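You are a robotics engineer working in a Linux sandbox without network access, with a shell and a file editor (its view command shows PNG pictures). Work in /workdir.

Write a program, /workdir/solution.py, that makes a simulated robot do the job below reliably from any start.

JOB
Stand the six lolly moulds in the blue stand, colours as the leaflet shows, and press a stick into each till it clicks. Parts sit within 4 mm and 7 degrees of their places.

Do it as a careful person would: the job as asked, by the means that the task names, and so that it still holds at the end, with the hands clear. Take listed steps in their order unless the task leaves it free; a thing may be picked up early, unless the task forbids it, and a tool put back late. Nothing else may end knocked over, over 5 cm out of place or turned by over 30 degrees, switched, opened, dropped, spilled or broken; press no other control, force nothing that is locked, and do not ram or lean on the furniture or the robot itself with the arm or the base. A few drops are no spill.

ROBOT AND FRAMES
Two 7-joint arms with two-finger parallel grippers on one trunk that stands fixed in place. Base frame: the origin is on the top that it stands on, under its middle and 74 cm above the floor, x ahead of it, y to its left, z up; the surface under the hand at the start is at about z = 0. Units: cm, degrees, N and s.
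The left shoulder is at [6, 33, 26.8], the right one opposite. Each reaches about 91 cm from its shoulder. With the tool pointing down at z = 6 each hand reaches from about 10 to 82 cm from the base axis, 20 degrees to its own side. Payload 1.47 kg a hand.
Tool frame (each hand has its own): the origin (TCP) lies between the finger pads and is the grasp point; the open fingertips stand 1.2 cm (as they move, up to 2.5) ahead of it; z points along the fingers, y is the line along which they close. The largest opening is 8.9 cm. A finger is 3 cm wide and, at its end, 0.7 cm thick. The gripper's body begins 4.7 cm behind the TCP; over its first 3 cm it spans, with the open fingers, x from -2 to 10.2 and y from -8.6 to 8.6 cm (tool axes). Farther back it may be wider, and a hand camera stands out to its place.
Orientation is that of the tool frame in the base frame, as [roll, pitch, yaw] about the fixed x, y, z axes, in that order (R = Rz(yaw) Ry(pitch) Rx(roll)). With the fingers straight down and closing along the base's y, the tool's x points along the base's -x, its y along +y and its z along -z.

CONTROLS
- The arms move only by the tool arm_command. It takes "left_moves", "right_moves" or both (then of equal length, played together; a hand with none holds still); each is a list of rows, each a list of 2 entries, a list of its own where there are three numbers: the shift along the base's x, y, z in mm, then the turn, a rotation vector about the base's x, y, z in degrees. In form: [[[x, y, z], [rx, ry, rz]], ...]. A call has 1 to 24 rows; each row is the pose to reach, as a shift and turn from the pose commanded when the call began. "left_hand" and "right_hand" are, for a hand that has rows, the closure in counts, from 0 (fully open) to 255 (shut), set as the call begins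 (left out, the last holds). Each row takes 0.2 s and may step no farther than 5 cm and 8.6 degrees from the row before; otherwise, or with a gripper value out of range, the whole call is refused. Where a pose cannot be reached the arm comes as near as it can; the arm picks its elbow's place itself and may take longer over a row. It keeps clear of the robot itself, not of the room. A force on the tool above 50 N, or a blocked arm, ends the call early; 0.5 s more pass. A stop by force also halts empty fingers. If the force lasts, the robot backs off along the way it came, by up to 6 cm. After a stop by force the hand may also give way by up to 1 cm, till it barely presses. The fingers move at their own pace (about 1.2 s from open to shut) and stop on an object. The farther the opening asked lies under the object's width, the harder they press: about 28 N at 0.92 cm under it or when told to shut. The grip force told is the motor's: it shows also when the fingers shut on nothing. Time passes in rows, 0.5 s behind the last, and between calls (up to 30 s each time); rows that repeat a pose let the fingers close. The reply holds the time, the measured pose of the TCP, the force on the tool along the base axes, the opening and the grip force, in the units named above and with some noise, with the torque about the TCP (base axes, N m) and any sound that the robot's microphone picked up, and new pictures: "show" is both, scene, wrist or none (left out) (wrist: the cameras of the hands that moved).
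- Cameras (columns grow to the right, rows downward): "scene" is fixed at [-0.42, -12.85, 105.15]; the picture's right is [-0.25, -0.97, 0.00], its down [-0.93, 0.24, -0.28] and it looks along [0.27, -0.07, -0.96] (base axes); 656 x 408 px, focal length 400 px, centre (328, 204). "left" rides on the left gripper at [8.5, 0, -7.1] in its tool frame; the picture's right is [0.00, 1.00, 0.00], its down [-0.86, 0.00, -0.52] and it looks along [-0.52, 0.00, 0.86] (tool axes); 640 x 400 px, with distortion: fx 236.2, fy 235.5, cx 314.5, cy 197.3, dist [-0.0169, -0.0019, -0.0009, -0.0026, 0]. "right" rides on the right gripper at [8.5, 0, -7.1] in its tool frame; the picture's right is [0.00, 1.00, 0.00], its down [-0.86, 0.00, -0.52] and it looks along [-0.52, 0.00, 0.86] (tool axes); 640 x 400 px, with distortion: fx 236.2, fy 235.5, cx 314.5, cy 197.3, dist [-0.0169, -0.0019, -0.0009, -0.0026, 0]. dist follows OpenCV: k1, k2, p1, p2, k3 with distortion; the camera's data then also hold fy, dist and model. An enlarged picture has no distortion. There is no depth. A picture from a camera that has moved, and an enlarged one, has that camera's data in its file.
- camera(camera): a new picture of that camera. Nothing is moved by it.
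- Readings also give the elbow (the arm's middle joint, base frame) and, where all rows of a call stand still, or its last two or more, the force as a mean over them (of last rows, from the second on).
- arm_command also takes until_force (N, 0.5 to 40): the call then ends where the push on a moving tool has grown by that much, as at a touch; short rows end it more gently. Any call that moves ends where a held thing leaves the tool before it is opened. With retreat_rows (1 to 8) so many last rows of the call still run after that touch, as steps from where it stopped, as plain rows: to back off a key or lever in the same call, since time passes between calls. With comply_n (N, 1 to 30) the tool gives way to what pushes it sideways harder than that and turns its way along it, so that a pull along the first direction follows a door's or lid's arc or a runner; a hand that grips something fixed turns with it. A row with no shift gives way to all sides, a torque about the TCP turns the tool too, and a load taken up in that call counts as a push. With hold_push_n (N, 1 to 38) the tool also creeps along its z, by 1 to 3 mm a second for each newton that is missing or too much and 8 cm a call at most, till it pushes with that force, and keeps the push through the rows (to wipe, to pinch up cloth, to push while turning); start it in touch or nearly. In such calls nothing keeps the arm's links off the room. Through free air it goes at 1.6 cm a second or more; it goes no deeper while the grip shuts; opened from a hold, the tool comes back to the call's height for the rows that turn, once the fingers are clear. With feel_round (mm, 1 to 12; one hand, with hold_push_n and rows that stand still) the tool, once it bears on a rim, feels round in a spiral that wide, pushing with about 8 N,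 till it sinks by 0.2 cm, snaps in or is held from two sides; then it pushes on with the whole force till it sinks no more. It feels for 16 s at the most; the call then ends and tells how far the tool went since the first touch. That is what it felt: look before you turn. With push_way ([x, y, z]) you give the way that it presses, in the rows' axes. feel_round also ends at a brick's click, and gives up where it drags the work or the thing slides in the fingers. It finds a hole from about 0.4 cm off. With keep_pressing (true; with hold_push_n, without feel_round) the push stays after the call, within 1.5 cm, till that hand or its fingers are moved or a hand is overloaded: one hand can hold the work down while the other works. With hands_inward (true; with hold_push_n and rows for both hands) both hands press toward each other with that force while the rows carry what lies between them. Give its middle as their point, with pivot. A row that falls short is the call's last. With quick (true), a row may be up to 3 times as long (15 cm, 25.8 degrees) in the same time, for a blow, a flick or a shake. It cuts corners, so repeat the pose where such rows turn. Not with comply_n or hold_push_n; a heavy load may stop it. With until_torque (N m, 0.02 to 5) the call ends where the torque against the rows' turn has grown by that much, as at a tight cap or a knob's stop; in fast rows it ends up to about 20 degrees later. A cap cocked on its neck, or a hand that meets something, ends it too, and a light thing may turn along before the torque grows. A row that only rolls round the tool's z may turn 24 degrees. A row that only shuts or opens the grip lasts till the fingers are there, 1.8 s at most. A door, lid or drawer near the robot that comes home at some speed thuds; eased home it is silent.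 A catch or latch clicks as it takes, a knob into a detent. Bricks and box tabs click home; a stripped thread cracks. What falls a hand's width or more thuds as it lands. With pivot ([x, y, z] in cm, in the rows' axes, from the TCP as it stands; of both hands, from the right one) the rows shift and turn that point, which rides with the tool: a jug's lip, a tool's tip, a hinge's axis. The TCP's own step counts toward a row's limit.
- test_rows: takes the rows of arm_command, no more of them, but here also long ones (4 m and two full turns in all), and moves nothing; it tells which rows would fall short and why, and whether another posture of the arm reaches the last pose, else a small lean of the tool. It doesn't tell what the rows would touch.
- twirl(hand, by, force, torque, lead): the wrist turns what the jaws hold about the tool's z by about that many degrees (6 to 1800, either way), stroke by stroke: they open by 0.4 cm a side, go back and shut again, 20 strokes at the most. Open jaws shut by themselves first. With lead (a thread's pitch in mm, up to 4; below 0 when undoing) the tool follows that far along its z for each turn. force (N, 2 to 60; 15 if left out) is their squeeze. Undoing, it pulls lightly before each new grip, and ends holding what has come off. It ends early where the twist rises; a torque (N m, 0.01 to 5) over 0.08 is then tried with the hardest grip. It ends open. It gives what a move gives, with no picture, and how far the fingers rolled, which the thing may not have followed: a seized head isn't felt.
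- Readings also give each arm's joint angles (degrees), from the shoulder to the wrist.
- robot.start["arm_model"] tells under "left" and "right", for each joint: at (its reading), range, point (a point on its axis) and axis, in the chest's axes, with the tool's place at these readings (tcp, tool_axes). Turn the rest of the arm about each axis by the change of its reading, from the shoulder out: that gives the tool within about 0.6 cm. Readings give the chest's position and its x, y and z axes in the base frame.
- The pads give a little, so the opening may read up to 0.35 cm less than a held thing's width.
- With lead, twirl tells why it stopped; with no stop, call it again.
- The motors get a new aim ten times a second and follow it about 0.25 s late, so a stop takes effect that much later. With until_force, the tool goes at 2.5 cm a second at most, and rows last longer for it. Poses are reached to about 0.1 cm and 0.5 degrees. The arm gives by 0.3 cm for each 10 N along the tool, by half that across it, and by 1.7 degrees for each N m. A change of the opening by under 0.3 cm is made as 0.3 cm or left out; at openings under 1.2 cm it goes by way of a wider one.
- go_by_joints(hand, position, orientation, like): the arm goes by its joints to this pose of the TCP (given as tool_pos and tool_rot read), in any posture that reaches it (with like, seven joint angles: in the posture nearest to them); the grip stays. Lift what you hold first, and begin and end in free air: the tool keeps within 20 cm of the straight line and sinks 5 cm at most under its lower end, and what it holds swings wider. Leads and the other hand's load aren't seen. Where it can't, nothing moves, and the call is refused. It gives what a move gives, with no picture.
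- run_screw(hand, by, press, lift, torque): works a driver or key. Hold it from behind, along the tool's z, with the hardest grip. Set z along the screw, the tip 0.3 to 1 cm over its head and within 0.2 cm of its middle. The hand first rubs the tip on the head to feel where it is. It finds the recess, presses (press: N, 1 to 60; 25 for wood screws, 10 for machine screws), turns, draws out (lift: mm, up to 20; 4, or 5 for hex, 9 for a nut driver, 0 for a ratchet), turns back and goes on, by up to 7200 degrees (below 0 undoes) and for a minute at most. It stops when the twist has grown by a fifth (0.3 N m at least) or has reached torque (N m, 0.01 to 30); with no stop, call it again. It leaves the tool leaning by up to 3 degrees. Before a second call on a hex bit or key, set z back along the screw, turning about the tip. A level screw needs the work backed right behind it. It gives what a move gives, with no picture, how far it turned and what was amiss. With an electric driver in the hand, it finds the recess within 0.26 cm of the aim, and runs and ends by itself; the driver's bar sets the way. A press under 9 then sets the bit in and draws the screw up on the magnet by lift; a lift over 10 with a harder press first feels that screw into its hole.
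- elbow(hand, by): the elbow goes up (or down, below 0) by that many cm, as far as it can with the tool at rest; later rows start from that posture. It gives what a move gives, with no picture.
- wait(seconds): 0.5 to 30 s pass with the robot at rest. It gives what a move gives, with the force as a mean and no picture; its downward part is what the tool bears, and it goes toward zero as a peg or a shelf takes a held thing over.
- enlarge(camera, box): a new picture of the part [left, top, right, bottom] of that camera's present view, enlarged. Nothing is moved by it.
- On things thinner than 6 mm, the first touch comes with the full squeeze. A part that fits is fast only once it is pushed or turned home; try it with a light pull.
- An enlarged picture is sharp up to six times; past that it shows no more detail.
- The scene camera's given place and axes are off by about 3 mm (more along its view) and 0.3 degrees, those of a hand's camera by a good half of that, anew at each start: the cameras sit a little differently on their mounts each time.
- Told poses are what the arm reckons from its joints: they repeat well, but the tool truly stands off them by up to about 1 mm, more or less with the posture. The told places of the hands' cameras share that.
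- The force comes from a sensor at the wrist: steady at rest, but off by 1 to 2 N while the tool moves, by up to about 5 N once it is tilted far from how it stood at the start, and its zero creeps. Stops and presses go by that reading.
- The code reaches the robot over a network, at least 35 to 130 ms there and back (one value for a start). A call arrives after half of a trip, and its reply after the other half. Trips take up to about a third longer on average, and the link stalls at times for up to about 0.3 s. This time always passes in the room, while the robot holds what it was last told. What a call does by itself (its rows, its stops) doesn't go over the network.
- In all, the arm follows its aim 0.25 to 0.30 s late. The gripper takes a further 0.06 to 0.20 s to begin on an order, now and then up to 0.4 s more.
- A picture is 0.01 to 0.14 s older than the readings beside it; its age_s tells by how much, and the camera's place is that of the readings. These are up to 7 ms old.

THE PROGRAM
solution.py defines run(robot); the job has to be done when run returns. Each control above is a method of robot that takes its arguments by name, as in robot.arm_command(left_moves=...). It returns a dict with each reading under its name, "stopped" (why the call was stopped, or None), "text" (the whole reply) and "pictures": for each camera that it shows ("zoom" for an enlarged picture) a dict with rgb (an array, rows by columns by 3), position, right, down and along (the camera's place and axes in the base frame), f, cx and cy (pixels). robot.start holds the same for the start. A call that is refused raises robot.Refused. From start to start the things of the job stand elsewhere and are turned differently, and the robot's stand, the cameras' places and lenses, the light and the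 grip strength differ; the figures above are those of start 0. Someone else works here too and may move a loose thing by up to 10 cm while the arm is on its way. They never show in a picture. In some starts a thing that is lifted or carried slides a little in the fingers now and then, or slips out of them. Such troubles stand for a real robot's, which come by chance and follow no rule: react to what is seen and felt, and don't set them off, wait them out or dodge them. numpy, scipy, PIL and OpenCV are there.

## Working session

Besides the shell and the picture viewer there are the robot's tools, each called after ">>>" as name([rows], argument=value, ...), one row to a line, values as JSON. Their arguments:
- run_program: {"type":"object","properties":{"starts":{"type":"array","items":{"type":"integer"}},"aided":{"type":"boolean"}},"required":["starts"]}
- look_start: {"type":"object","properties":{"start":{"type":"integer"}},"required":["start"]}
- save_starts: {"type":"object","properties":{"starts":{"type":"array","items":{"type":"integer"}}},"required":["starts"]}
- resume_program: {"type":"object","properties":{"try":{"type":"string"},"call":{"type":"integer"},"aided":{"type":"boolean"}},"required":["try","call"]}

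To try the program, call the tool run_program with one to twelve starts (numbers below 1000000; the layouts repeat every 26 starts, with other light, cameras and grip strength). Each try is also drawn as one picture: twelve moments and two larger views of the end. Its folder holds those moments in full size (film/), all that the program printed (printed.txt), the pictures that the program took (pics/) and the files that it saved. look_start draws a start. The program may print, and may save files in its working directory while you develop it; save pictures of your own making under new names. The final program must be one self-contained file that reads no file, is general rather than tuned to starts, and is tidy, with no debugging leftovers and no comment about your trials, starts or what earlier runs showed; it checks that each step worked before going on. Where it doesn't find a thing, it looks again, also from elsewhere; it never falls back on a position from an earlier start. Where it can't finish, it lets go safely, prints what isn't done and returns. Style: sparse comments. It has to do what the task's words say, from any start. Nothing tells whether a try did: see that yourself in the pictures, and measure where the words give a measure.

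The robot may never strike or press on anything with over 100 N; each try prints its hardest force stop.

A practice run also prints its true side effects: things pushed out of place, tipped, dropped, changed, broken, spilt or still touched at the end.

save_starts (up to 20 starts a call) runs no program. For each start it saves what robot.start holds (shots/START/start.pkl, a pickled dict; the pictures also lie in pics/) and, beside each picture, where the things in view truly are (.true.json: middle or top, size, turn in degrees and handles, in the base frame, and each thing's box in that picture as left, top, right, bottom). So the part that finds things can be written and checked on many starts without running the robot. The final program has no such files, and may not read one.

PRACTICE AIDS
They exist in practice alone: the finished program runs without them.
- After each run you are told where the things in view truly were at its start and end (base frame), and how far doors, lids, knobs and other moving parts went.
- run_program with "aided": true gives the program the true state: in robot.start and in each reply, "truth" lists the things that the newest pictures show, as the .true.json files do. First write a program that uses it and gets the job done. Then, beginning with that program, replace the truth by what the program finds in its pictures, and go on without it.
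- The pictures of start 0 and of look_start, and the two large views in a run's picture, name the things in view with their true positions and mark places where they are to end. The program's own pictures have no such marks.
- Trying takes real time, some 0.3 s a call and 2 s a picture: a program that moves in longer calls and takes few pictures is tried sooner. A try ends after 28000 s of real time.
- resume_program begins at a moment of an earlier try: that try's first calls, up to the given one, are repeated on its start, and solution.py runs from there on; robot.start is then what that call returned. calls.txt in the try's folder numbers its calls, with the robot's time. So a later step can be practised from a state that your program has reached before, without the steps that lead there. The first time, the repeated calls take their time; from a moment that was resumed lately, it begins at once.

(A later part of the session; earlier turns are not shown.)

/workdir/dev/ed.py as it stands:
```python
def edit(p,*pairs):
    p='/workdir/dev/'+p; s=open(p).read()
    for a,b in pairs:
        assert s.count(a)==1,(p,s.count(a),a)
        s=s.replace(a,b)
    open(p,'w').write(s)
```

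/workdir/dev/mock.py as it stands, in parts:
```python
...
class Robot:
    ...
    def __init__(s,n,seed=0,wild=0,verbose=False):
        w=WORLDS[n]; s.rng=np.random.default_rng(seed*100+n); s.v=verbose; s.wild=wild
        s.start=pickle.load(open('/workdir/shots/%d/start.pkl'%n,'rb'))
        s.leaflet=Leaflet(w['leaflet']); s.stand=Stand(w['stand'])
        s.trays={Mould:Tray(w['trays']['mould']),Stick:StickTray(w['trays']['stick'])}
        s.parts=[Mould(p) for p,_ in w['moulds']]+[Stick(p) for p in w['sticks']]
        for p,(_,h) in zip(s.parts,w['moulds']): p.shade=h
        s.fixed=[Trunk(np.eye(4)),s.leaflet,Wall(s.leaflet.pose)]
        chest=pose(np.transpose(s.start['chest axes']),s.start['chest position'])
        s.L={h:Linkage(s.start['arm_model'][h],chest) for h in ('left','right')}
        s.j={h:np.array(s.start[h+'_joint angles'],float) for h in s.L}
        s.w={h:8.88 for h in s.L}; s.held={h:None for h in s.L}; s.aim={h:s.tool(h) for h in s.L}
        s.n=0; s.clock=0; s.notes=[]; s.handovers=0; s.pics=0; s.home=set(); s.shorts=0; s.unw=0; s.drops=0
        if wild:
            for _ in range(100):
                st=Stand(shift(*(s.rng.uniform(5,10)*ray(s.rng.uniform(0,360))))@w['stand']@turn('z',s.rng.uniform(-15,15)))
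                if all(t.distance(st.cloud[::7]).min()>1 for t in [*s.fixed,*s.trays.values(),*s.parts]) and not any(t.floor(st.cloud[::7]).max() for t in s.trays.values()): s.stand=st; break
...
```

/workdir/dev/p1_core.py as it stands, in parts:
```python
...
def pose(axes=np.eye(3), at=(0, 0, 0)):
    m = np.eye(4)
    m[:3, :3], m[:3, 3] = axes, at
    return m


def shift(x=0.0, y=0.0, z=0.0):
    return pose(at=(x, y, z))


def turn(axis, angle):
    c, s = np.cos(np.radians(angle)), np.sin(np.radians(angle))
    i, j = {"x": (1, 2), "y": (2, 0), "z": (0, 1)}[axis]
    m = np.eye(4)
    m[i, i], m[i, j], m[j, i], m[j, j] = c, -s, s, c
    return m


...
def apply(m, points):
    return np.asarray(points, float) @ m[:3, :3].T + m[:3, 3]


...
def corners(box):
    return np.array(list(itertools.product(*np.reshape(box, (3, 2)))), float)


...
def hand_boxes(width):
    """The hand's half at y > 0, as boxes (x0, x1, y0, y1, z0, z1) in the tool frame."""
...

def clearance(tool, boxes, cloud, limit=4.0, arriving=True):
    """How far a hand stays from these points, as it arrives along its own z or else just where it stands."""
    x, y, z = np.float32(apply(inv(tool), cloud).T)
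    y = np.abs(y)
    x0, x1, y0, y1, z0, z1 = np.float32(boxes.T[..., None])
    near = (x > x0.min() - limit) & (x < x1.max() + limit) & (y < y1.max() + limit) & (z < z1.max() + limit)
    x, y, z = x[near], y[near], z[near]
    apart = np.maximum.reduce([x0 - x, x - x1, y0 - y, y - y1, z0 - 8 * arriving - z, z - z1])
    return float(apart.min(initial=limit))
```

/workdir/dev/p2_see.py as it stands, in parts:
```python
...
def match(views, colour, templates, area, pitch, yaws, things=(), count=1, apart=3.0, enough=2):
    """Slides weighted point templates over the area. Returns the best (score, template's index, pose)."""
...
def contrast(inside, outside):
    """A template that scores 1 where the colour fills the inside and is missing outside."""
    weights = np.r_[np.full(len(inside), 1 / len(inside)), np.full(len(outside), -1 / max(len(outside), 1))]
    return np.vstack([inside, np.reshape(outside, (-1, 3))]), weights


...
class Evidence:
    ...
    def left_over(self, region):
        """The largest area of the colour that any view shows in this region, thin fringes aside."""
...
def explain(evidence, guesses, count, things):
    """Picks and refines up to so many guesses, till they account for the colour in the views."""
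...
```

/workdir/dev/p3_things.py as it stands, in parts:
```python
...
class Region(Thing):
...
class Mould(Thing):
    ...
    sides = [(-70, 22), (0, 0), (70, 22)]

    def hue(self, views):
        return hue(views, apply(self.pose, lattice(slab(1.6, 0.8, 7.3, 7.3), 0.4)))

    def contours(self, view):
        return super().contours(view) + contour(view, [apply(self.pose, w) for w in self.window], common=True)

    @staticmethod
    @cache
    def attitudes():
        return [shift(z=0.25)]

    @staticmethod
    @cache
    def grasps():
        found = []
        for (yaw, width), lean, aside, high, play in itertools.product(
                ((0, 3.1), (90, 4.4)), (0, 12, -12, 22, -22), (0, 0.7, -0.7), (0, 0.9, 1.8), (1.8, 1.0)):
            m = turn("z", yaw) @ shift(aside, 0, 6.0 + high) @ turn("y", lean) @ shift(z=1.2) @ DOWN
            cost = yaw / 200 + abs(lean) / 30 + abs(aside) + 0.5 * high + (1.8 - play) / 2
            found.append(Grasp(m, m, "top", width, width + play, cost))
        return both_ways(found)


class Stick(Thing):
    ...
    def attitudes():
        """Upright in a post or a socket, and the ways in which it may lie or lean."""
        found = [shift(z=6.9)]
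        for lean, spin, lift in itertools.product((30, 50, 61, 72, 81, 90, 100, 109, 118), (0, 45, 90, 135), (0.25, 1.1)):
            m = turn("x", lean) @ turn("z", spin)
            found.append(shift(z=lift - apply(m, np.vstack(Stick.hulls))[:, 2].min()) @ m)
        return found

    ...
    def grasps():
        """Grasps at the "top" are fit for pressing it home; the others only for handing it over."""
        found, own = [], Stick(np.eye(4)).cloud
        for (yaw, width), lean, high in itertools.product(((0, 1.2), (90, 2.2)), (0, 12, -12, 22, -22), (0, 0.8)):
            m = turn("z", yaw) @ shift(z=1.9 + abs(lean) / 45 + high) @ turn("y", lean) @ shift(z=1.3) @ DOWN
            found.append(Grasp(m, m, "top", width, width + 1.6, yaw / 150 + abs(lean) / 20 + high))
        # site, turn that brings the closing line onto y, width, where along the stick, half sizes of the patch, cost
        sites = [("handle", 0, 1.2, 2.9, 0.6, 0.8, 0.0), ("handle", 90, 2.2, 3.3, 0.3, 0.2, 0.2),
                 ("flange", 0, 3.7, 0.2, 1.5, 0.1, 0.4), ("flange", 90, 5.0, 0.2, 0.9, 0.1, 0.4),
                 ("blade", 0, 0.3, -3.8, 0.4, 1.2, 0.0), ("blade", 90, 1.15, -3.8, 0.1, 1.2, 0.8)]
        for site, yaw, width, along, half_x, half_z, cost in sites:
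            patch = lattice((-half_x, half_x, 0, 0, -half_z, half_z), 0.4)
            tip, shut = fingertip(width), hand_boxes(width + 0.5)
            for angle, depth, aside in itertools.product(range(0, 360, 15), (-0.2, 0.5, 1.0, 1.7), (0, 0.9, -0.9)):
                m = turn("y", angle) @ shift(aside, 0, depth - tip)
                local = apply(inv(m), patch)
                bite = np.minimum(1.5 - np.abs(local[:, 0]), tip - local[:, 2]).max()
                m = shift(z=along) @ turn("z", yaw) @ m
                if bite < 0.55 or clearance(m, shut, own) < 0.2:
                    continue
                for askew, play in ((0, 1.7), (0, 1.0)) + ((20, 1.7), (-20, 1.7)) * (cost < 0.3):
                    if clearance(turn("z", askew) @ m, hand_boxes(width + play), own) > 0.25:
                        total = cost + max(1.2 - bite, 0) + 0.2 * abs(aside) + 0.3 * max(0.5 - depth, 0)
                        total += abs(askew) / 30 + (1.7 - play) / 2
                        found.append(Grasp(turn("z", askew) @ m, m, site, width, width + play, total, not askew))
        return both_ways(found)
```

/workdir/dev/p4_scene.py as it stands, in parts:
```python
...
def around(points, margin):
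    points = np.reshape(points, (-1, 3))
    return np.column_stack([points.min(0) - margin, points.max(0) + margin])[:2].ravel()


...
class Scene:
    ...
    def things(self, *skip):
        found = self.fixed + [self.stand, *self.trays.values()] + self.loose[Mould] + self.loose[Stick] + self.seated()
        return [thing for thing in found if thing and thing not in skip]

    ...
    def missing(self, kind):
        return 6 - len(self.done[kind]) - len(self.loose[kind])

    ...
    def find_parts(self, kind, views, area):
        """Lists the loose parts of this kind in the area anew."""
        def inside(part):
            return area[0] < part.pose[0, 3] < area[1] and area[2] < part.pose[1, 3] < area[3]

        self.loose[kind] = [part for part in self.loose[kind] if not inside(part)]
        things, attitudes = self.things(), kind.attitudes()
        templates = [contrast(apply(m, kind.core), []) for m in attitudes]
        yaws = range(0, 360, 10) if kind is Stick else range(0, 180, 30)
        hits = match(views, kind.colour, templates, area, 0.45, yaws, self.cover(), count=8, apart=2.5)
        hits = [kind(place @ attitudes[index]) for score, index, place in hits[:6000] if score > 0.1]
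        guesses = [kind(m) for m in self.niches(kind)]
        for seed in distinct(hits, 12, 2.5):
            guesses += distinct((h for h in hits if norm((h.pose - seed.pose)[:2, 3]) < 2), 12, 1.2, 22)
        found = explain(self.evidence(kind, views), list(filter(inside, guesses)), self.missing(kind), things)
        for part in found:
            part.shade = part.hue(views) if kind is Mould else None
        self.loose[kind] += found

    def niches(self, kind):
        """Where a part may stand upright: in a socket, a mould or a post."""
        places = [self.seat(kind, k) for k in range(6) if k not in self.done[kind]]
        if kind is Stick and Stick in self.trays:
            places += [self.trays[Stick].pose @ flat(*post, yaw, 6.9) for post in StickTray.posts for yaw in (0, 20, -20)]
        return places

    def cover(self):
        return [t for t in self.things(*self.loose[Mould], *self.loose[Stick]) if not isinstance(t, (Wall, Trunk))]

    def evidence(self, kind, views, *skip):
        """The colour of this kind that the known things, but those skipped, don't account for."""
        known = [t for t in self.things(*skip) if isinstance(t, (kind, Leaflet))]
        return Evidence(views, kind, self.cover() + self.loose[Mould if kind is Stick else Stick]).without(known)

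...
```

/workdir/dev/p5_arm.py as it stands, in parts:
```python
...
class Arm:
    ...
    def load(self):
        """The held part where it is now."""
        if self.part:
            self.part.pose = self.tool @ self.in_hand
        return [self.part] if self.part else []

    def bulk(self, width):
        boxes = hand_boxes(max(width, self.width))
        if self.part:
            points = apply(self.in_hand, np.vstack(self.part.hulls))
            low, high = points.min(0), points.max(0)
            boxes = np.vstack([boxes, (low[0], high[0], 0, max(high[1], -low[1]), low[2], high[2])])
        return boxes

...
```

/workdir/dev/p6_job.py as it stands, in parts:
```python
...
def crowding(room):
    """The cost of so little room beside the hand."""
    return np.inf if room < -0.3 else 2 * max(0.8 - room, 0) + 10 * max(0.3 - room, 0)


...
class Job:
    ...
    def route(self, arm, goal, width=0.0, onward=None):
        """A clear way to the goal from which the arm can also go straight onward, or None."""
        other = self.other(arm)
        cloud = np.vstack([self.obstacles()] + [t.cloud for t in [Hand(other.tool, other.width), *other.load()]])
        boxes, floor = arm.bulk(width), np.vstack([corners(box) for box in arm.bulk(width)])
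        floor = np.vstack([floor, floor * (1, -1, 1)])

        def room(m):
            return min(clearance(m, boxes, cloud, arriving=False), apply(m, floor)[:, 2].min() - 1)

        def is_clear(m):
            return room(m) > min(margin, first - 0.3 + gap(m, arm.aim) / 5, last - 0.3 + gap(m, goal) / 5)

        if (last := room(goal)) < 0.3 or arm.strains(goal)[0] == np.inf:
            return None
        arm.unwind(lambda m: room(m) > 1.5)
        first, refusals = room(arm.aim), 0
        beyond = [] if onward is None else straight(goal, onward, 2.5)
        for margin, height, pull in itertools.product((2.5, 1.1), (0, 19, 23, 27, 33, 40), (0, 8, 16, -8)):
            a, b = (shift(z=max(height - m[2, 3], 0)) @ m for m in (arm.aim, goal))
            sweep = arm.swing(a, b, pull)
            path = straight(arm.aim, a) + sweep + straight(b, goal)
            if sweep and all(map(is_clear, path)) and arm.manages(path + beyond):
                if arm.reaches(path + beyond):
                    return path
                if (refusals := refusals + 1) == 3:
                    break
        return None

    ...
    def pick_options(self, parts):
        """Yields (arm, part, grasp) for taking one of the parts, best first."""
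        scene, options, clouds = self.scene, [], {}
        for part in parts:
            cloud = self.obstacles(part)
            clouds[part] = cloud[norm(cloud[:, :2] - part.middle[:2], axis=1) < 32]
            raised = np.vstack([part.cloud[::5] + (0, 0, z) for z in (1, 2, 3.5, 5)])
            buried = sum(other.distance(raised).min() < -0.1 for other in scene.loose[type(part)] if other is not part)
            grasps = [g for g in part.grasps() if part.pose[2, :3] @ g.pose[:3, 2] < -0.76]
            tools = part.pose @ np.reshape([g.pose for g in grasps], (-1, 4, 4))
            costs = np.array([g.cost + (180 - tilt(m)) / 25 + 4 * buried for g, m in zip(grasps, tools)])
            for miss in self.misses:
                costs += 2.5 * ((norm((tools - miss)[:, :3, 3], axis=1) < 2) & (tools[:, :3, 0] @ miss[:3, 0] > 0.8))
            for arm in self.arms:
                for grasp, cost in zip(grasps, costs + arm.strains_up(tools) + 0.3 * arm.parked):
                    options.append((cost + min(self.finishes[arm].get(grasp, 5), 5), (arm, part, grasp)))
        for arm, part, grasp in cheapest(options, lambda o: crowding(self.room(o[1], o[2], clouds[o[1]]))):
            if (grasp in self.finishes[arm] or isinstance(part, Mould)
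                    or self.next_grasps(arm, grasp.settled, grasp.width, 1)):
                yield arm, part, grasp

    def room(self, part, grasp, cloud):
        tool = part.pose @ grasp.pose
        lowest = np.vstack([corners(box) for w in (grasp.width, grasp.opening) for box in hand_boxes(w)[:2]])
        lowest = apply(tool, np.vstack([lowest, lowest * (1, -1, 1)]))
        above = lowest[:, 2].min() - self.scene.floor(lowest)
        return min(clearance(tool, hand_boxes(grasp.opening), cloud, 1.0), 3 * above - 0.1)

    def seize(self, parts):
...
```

View /workdir/viz/a.png

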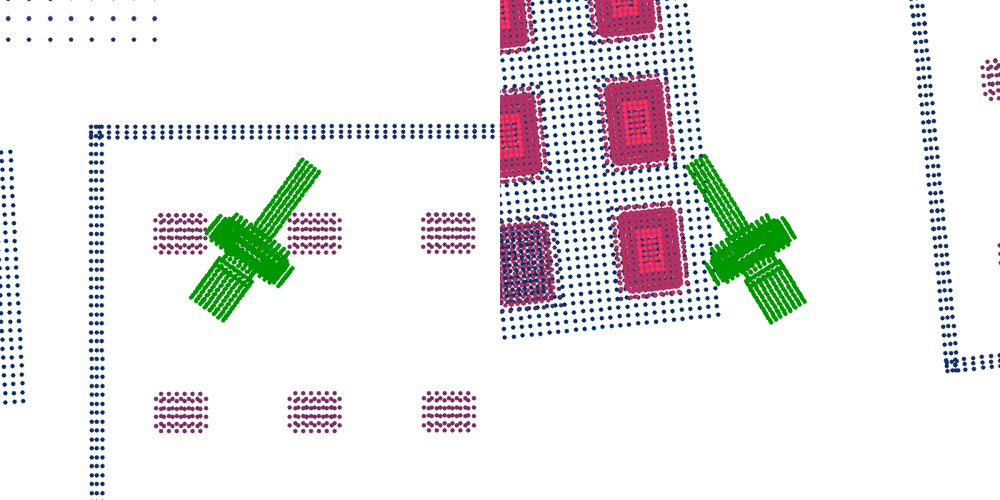

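```bash
cd /workdir && python3 - <<'E'
import pickle
print(pickle.load(open('shots/0/start.pkl','rb'))['arm_model']['right']['range'])
exec(open('dev/ed.py').read())
edit('p3_things.py',
("""            for angle, depth, aside in itertools.product(range(0, 360, 15), (-0.2, 0.5, 1.0, 1.7), (0, 0.9, -0.9)):
""","""            for angle, depth, aside in itertools.product(range(0, 360, 15), (-0.2, 0.5, 1.0, 1.7), asides):
"""),
("""        for site, yaw, width, along, half_x, half_z, cost in sites:
""","""        asides = 0, 0.9, -0.9, 1.7, -1.7
        for site, yaw, width, along, half_x, half_z, cost in sites:
"""),
("""    @staticmethod
    @cache
    def grasps():
        \"\"\"Grasps at""","""    @staticmethod
    @cache
    def perches():
        \"\"\"The ways in which it may have come to rest on the stand and the moulds.\"\"\"
        return [shift(z=z) @ turn("x", lean) @ turn("z", spin) for z in np.arange(4.0, 14.0, 1.1)
                for lean in range(0, 181, 20) for spin in ((0, 60, 120) if 0 < lean < 180 else (0,))]

    @staticmethod
    @cache
    def grasps():
        \"\"\"Grasps at"""))
edit('p4_scene.py',
("""        things, attitudes = self.things(), kind.attitudes()
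        templates = [contrast(apply(m, kind.core), []) for m in attitudes]
        yaws = range(0, 360, 10) if kind is Stick else range(0, 180, 30)
        hits = match(views, kind.colour, templates, area, 0.45, yaws, self.cover(), count=8, apart=2.5)
        hits = [kind(place @ attitudes[index]) for score, index, place in hits[:6000] if score > 0.1]
        guesses = [kind(m) for m in self.niches(kind)]
        for seed in distinct(hits, 12, 2.5):
            guesses += distinct((h for h in hits if norm((h.pose - seed.pose)[:2, 3]) < 2), 12, 1.2, 22)
        found = explain(self.evidence(kind, views), list(filter(inside, guesses)), self.missing(kind), things)
        for part in found:
            part.shade = part.hue(views) if kind is Mould else None
        self.loose[kind] += found
""","""        evidence = self.evidence(kind, views)
        guesses = [kind(m) for m in self.niches(kind)] + self.guess(kind, views, area, kind.attitudes())
        if kind is Stick and self.done[Mould] and evidence.left_over(Region(self.stand.middle, 22, 9)) > 3:
            guesses += self.guess(kind, views, around(self.stand.cloud, 3), kind.perches())
        found = explain(evidence, list(filter(inside, guesses)), self.missing(kind), self.things())
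        for part in found:
            part.shade = part.hue(views) if kind is Mould else None
        self.loose[kind] += found

    def guess(self, kind, views, area, attitudes):
        \"\"\"Rough poses that fit the colour in the views, several for each place.\"\"\"
        templates = [contrast(apply(m, kind.core), []) for m in attitudes]
        yaws = range(0, 360, 10) if kind is Stick else range(0, 180, 30)
        hits = match(views, kind.colour, templates, area, 0.45, yaws, self.cover(), count=8, apart=2.5)
        hits = [kind(place @ attitudes[index]) for score, index, place in hits[:6000] if score > 0.1]
        return [guess for seed in distinct(hits, 12, 2.5)
                for guess in distinct((h for h in hits if norm((h.pose - seed.pose)[:2, 3]) < 2), 12, 1.2, 22)]
"""))
edit('p6_job.py',
("@ g.pose[:3, 2] < -0.76]","@ g.pose[:3, 2] < -0.55]"),
("""        lowest = np.vstack([corners(box) for w in (grasp.width, grasp.opening) for box in hand_boxes(w)[:2]])
        lowest = apply(tool, np.vstack([lowest, lowest * (1, -1, 1)]))
        above = lowest[:, 2].min() - self.scene.floor(lowest)
        return min(clearance(tool, hand_boxes(grasp.opening), cloud, 1.0), 3 * above - 0.1)
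""","""        shut, wide = hand_boxes(grasp.width), hand_boxes(grasp.opening)
        tips, body = apply(tool, both_halves([*shut[:2], *wide[:2]])), apply(tool, both_halves(wide[2:]))
        above = min(3 * (tips[:, 2].min() - self.scene.floor(tips)) - 0.1, body[:, 2].min() - 1.2)
        return min(clearance(tool, wide, cloud, 1.0), above)
"""),
("""        boxes, floor = arm.bulk(width), np.vstack([corners(box) for box in arm.bulk(width)])
        floor = np.vstack([floor, floor * (1, -1, 1)])
""","""        boxes = arm.bulk(width)
        floor = both_halves(boxes)
"""),
("return np.inf if room < -0.3 else","return np.inf if room < -0.25 else"))
edit('p1_core.py',
("""def clearance(tool""","""def both_halves(boxes):
    \"\"\"The corners of these boxes and of their mirror images.\"\"\"
    return np.vstack([corners(box) * (1, side, 1) for box in boxes for side in (1, -1)])


def clearance(tool"""))
E
./build.sh; (timeout 300 python3 dev/mock.py "[25,7]" 0 > /tmp/m0.txt 2>&1; timeout 300 python3 dev/mock.py "[2]" 1 >> /tmp/m0.txt 2>&1) & timeout 400 python3 dev/mock.py "[11,23,8]" 1 > /tmp/m2.txt 2>&1; wait; cat /tmp/m0.txt /tmp/m2.txt
```

```text
[[-175.0, 175.0], [-116.0, 118.0], [-175.0, 175.0], [-3.0, 181.0], [-175.0, 175.0], [-95.0, 178.0], [-175.0, 175.0]]
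1757 solution.py
25 0 ok [] calls 387 clock 696 ho 8 unw 11 cpu 31 stand [ 38. -29. -87.]
7 0 ok [] calls 382 clock 698 ho 6 unw 16 cpu 27 stand [ 35. -27. -85.]
2 1 ok [] calls 390 clock 655 ho 4 unw 3 cpu 25 stand [ 36. -24.  46.] 
     #205 stick lands [ 46.35 -57.96] 
     #206 Setback the stick has left the hand
11 1 ok [] calls 388 clock 689 ho 6 unw 8 cpu 27 stand [  38.  -26. -174.] 
     #185 stick lands [ 43.34 -41.87] 
     #186 Setback the stick has left the hand
23 1 ok [] calls 532 clock 938 ho 10 unw 17 cpu 41 stand [  25.  -28. -175.] 
     #175 stick lands [ 38.45 -74.37] 
     #176 Setback the stick has left the hand 
     #202 stick lands [ 29.2  -37.28] 
     #203 Setback the stick has left the hand 
     #289 stick lands [26.25 -7.97] 
     #290 Setback the stick has left the hand
8 1 ok [] calls 493 clock 863 ho 10 unw 18 cpu 37 stand [ 22. -31. -93.] 
     #188 stick lands [ 30.49 -17.52] 
     #189 Setback the stick has left the hand
```

```bash
cd /workdir && ls && wc -l dev/p*.py dev/debug.py && cat build.sh && ./build.sh && cat dev/p1_core.py
```

```text
build.sh
dev
logv.sh
mont.py
pics
runs
shots
solution.py
start0
summ.py
viz
  197 dev/p1_core.py
  244 dev/p2_see.py
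  286 dev/p3_things.py
  171 dev/p4_scene.py
  244 dev/p5_arm.py
  547 dev/p6_job.py
   68 dev/debug.py
 1757 total
#!/bin/bash
cd /workdir; cat dev/p[0-9]*.py > solution.py; [ "$1" = final ] || cat dev/debug.py >> solution.py; python -c "import solution" && wc -l solution.py
1757 solution.py
"""Stands six lolly moulds in the stand as the leaflet shows and clicks a stick into each.

Lengths are in cm and angles in degrees. Poses are 4x4 matrices in the base frame.
"""
import copy
import heapq
import itertools
import re
from collections import Counter
from contextlib import suppress
from dataclasses import dataclass, replace
from functools import cache

import cv2
import numpy as np
from numpy.linalg import inv, norm
from scipy import ndimage
from scipy.spatial.transform import Rotation


class Setback(Exception):
    """A step did not work and may be tried again."""


# ---------------------------------------------------------------- geometry

def pose(axes=np.eye(3), at=(0, 0, 0)):
    m = np.eye(4)
    m[:3, :3], m[:3, 3] = axes, at
    return m


def shift(x=0.0, y=0.0, z=0.0):
    return pose(at=(x, y, z))


def turn(axis, angle):
    c, s = np.cos(np.radians(angle)), np.sin(np.radians(angle))
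    i, j = {"x": (1, 2), "y": (2, 0), "z": (0, 1)}[axis]
    m = np.eye(4)
    m[i, i], m[i, j], m[j, i], m[j, j] = c, -s, s, c
    return m


def twist(step):
    return pose(Rotation.from_rotvec(step[3:]).as_matrix(), step[:3])


def apply(m, points):
    return np.asarray(points, float) @ m[:3, :3].T + m[:3, 3]


def unit(v):
    return np.asarray(v, float) / norm(v)


def frame(x, z, at=(0, 0, 0)):
    z = unit(z)
    y = unit(np.cross(z, x))
    return pose(np.column_stack([np.cross(y, z), y, z]), at)


def wrap(angle, period=360):
    return (angle + period / 2) % period - period / 2


def heading(v):
    return np.degrees(np.arctan2(v[1], v[0]))


def ray(angle):
    return turn("z", angle)[:3, 0]


def tilt(m):
    return np.degrees(np.arccos(np.clip(m[2, 2], -1, 1)))


def gap(a, b):
    return norm(a[:3, 3] - b[:3, 3])


def angle_between(a, b):
    return np.degrees(np.arccos(np.clip((np.trace(a[:3, :3].T @ b[:3, :3]) - 1) / 2, -1, 1)))


def blend(a, b, t):
    way = Rotation.from_matrix(b[:3, :3] @ a[:3, :3].T).as_rotvec()
    return pose(Rotation.from_rotvec(way * t).as_matrix() @ a[:3, :3], a[:3, 3] + (b[:3, 3] - a[:3, 3]) * t)


def straight(start, goal, step=3.5):
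    count = int(np.ceil(max(gap(start, goal) / step, angle_between(start, goal) / 7.5) - 0.02))
    return [blend(start, goal, k / count) for k in range(1, count + 1)]


def flat(x, y, yaw, z=0.0):
    return shift(x, y, z) @ turn("z", yaw)


DOWN = turn("x", 180)
HALF_TURN = turn("z", 180)


def nearer_flip(m, other):
    """The pose of a thing that looks the same after a half turn, whichever way is nearer the other."""
    return min(m, m @ HALF_TURN, key=lambda option: angle_between(option, other))


def outline(length, width, radius, z, per_corner=4):
    """A rectangle with rounded corners at height z."""
    points = []
    for k, (sx, sy) in enumerate(((1, 1), (-1, 1), (-1, -1), (1, -1))):
        for a in np.radians(90 * k + np.linspace(0, 90, per_corner)):
            points.append((sx * (length / 2 - radius) + radius * np.cos(a),
                           sy * (width / 2 - radius) + radius * np.sin(a), z))
    return np.array(points)


def loft(*sections):
    return np.vstack([outline(*s) for s in sections])


def corners(box):
    return np.array(list(itertools.product(*np.reshape(box, (3, 2)))), float)


def lattice(box, pitch):
    axes = [np.linspace(a, b, int(np.ceil((b - a) / pitch)) + 1) for a, b in np.reshape(box, (3, 2))]
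    return np.stack(np.meshgrid(*axes, indexing="ij"), -1).reshape(-1, 3)


def along_loop(loop, pitch):
    """Evenly spaced points on a closed polygon, with their directions."""
    edges = np.roll(loop, -1, 0) - loop
    lengths = np.maximum(norm(edges, axis=1), 1e-9)
    ends = np.cumsum(lengths)
    count = max(int(ends[-1] / pitch), 4)
    s = (np.arange(count) + 0.5) * ends[-1] / count
    k = np.searchsorted(ends, s)
    ways = edges[k] / lengths[k, None]
    return loop[k] + ways * (s - ends[k] + lengths[k])[:, None], ways


def cheapest(options, surcharge, priced=False):
    """Yields the options of a (cost, option) list by total cost, working out only the surcharges needed."""
    heap = [(cost, n, False, option) for n, (cost, option) in enumerate(options) if cost < np.inf]
    heapq.heapify(heap)
    while heap:
        cost, n, complete, option = heapq.heappop(heap)
        if complete:
            yield (cost, option) if priced else option
        elif (more := surcharge(option)) < np.inf:
            heapq.heappush(heap, (cost + more, n, True, option))


# ---------------------------------------------------------------- the hand

OPEN = 8.9


def fingertip(width):
    """How far the fingertips stand ahead of the TCP at this opening."""
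    return np.sqrt(5.47 ** 2 - (width / 2 - 0.9) ** 2) - 2.97


def hand_boxes(width):
    """The hand's half at y > 0, as boxes (x0, x1, y0, y1, z0, z1) in the tool frame."""
    w, t = width / 2, fingertip(width)
    elbow = 6.0 + 0.6 * w
    return np.array([
        (-1.6, 1.6, w, w + 0.72, t - 4.3, t),
        (-0.85, 0.85, w, w + 1.38, t - 4.3, t - 0.8),
        (-1.4, 1.4, w, w + 1.8, t - 5.2, t - 4.1),
        (-1.0, 1.0, w + 1.0, w + 3.2, t - 6.5, t - 4.9),
        (-1.4, 1.4, min(w, 1.8), max(w + 1.8, 3.2), -5.0, t - 4.6),
        (-1.2, 1.2, w + 2.0, elbow, -9.0, t - 5.8),
        (-2.6, 2.6, 0, 5.2, -7.0, -4.6),
        (-3.9, 3.9, 0, 5.2, -26.0, -6.0),
        (-6.2, -3.0, 0, 2.2, -14.0, -7.4),
        (3.0, 10.4, 0, 2.2, -12.0, -5.6)])


def both_halves(boxes):
    """The corners of these boxes and of their mirror images."""
    return np.vstack([corners(box) * (1, side, 1) for box in boxes for side in (1, -1)])


def clearance(tool, boxes, cloud, limit=4.0, arriving=True):
    """How far a hand stays from these points, as it arrives along its own z or else just where it stands."""
    x, y, z = np.float32(apply(inv(tool), cloud).T)
    y = np.abs(y)
    x0, x1, y0, y1, z0, z1 = np.float32(boxes.T[..., None])
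    near = (x > x0.min() - limit) & (x < x1.max() + limit) & (y < y1.max() + limit) & (z < z1.max() + limit)
    x, y, z = x[near], y[near], z[near]
    apart = np.maximum.reduce([x0 - x, x - x1, y0 - y, y - y1, z0 - 8 * arriving - z, z - z1])
    return float(apart.min(initial=limit))
```

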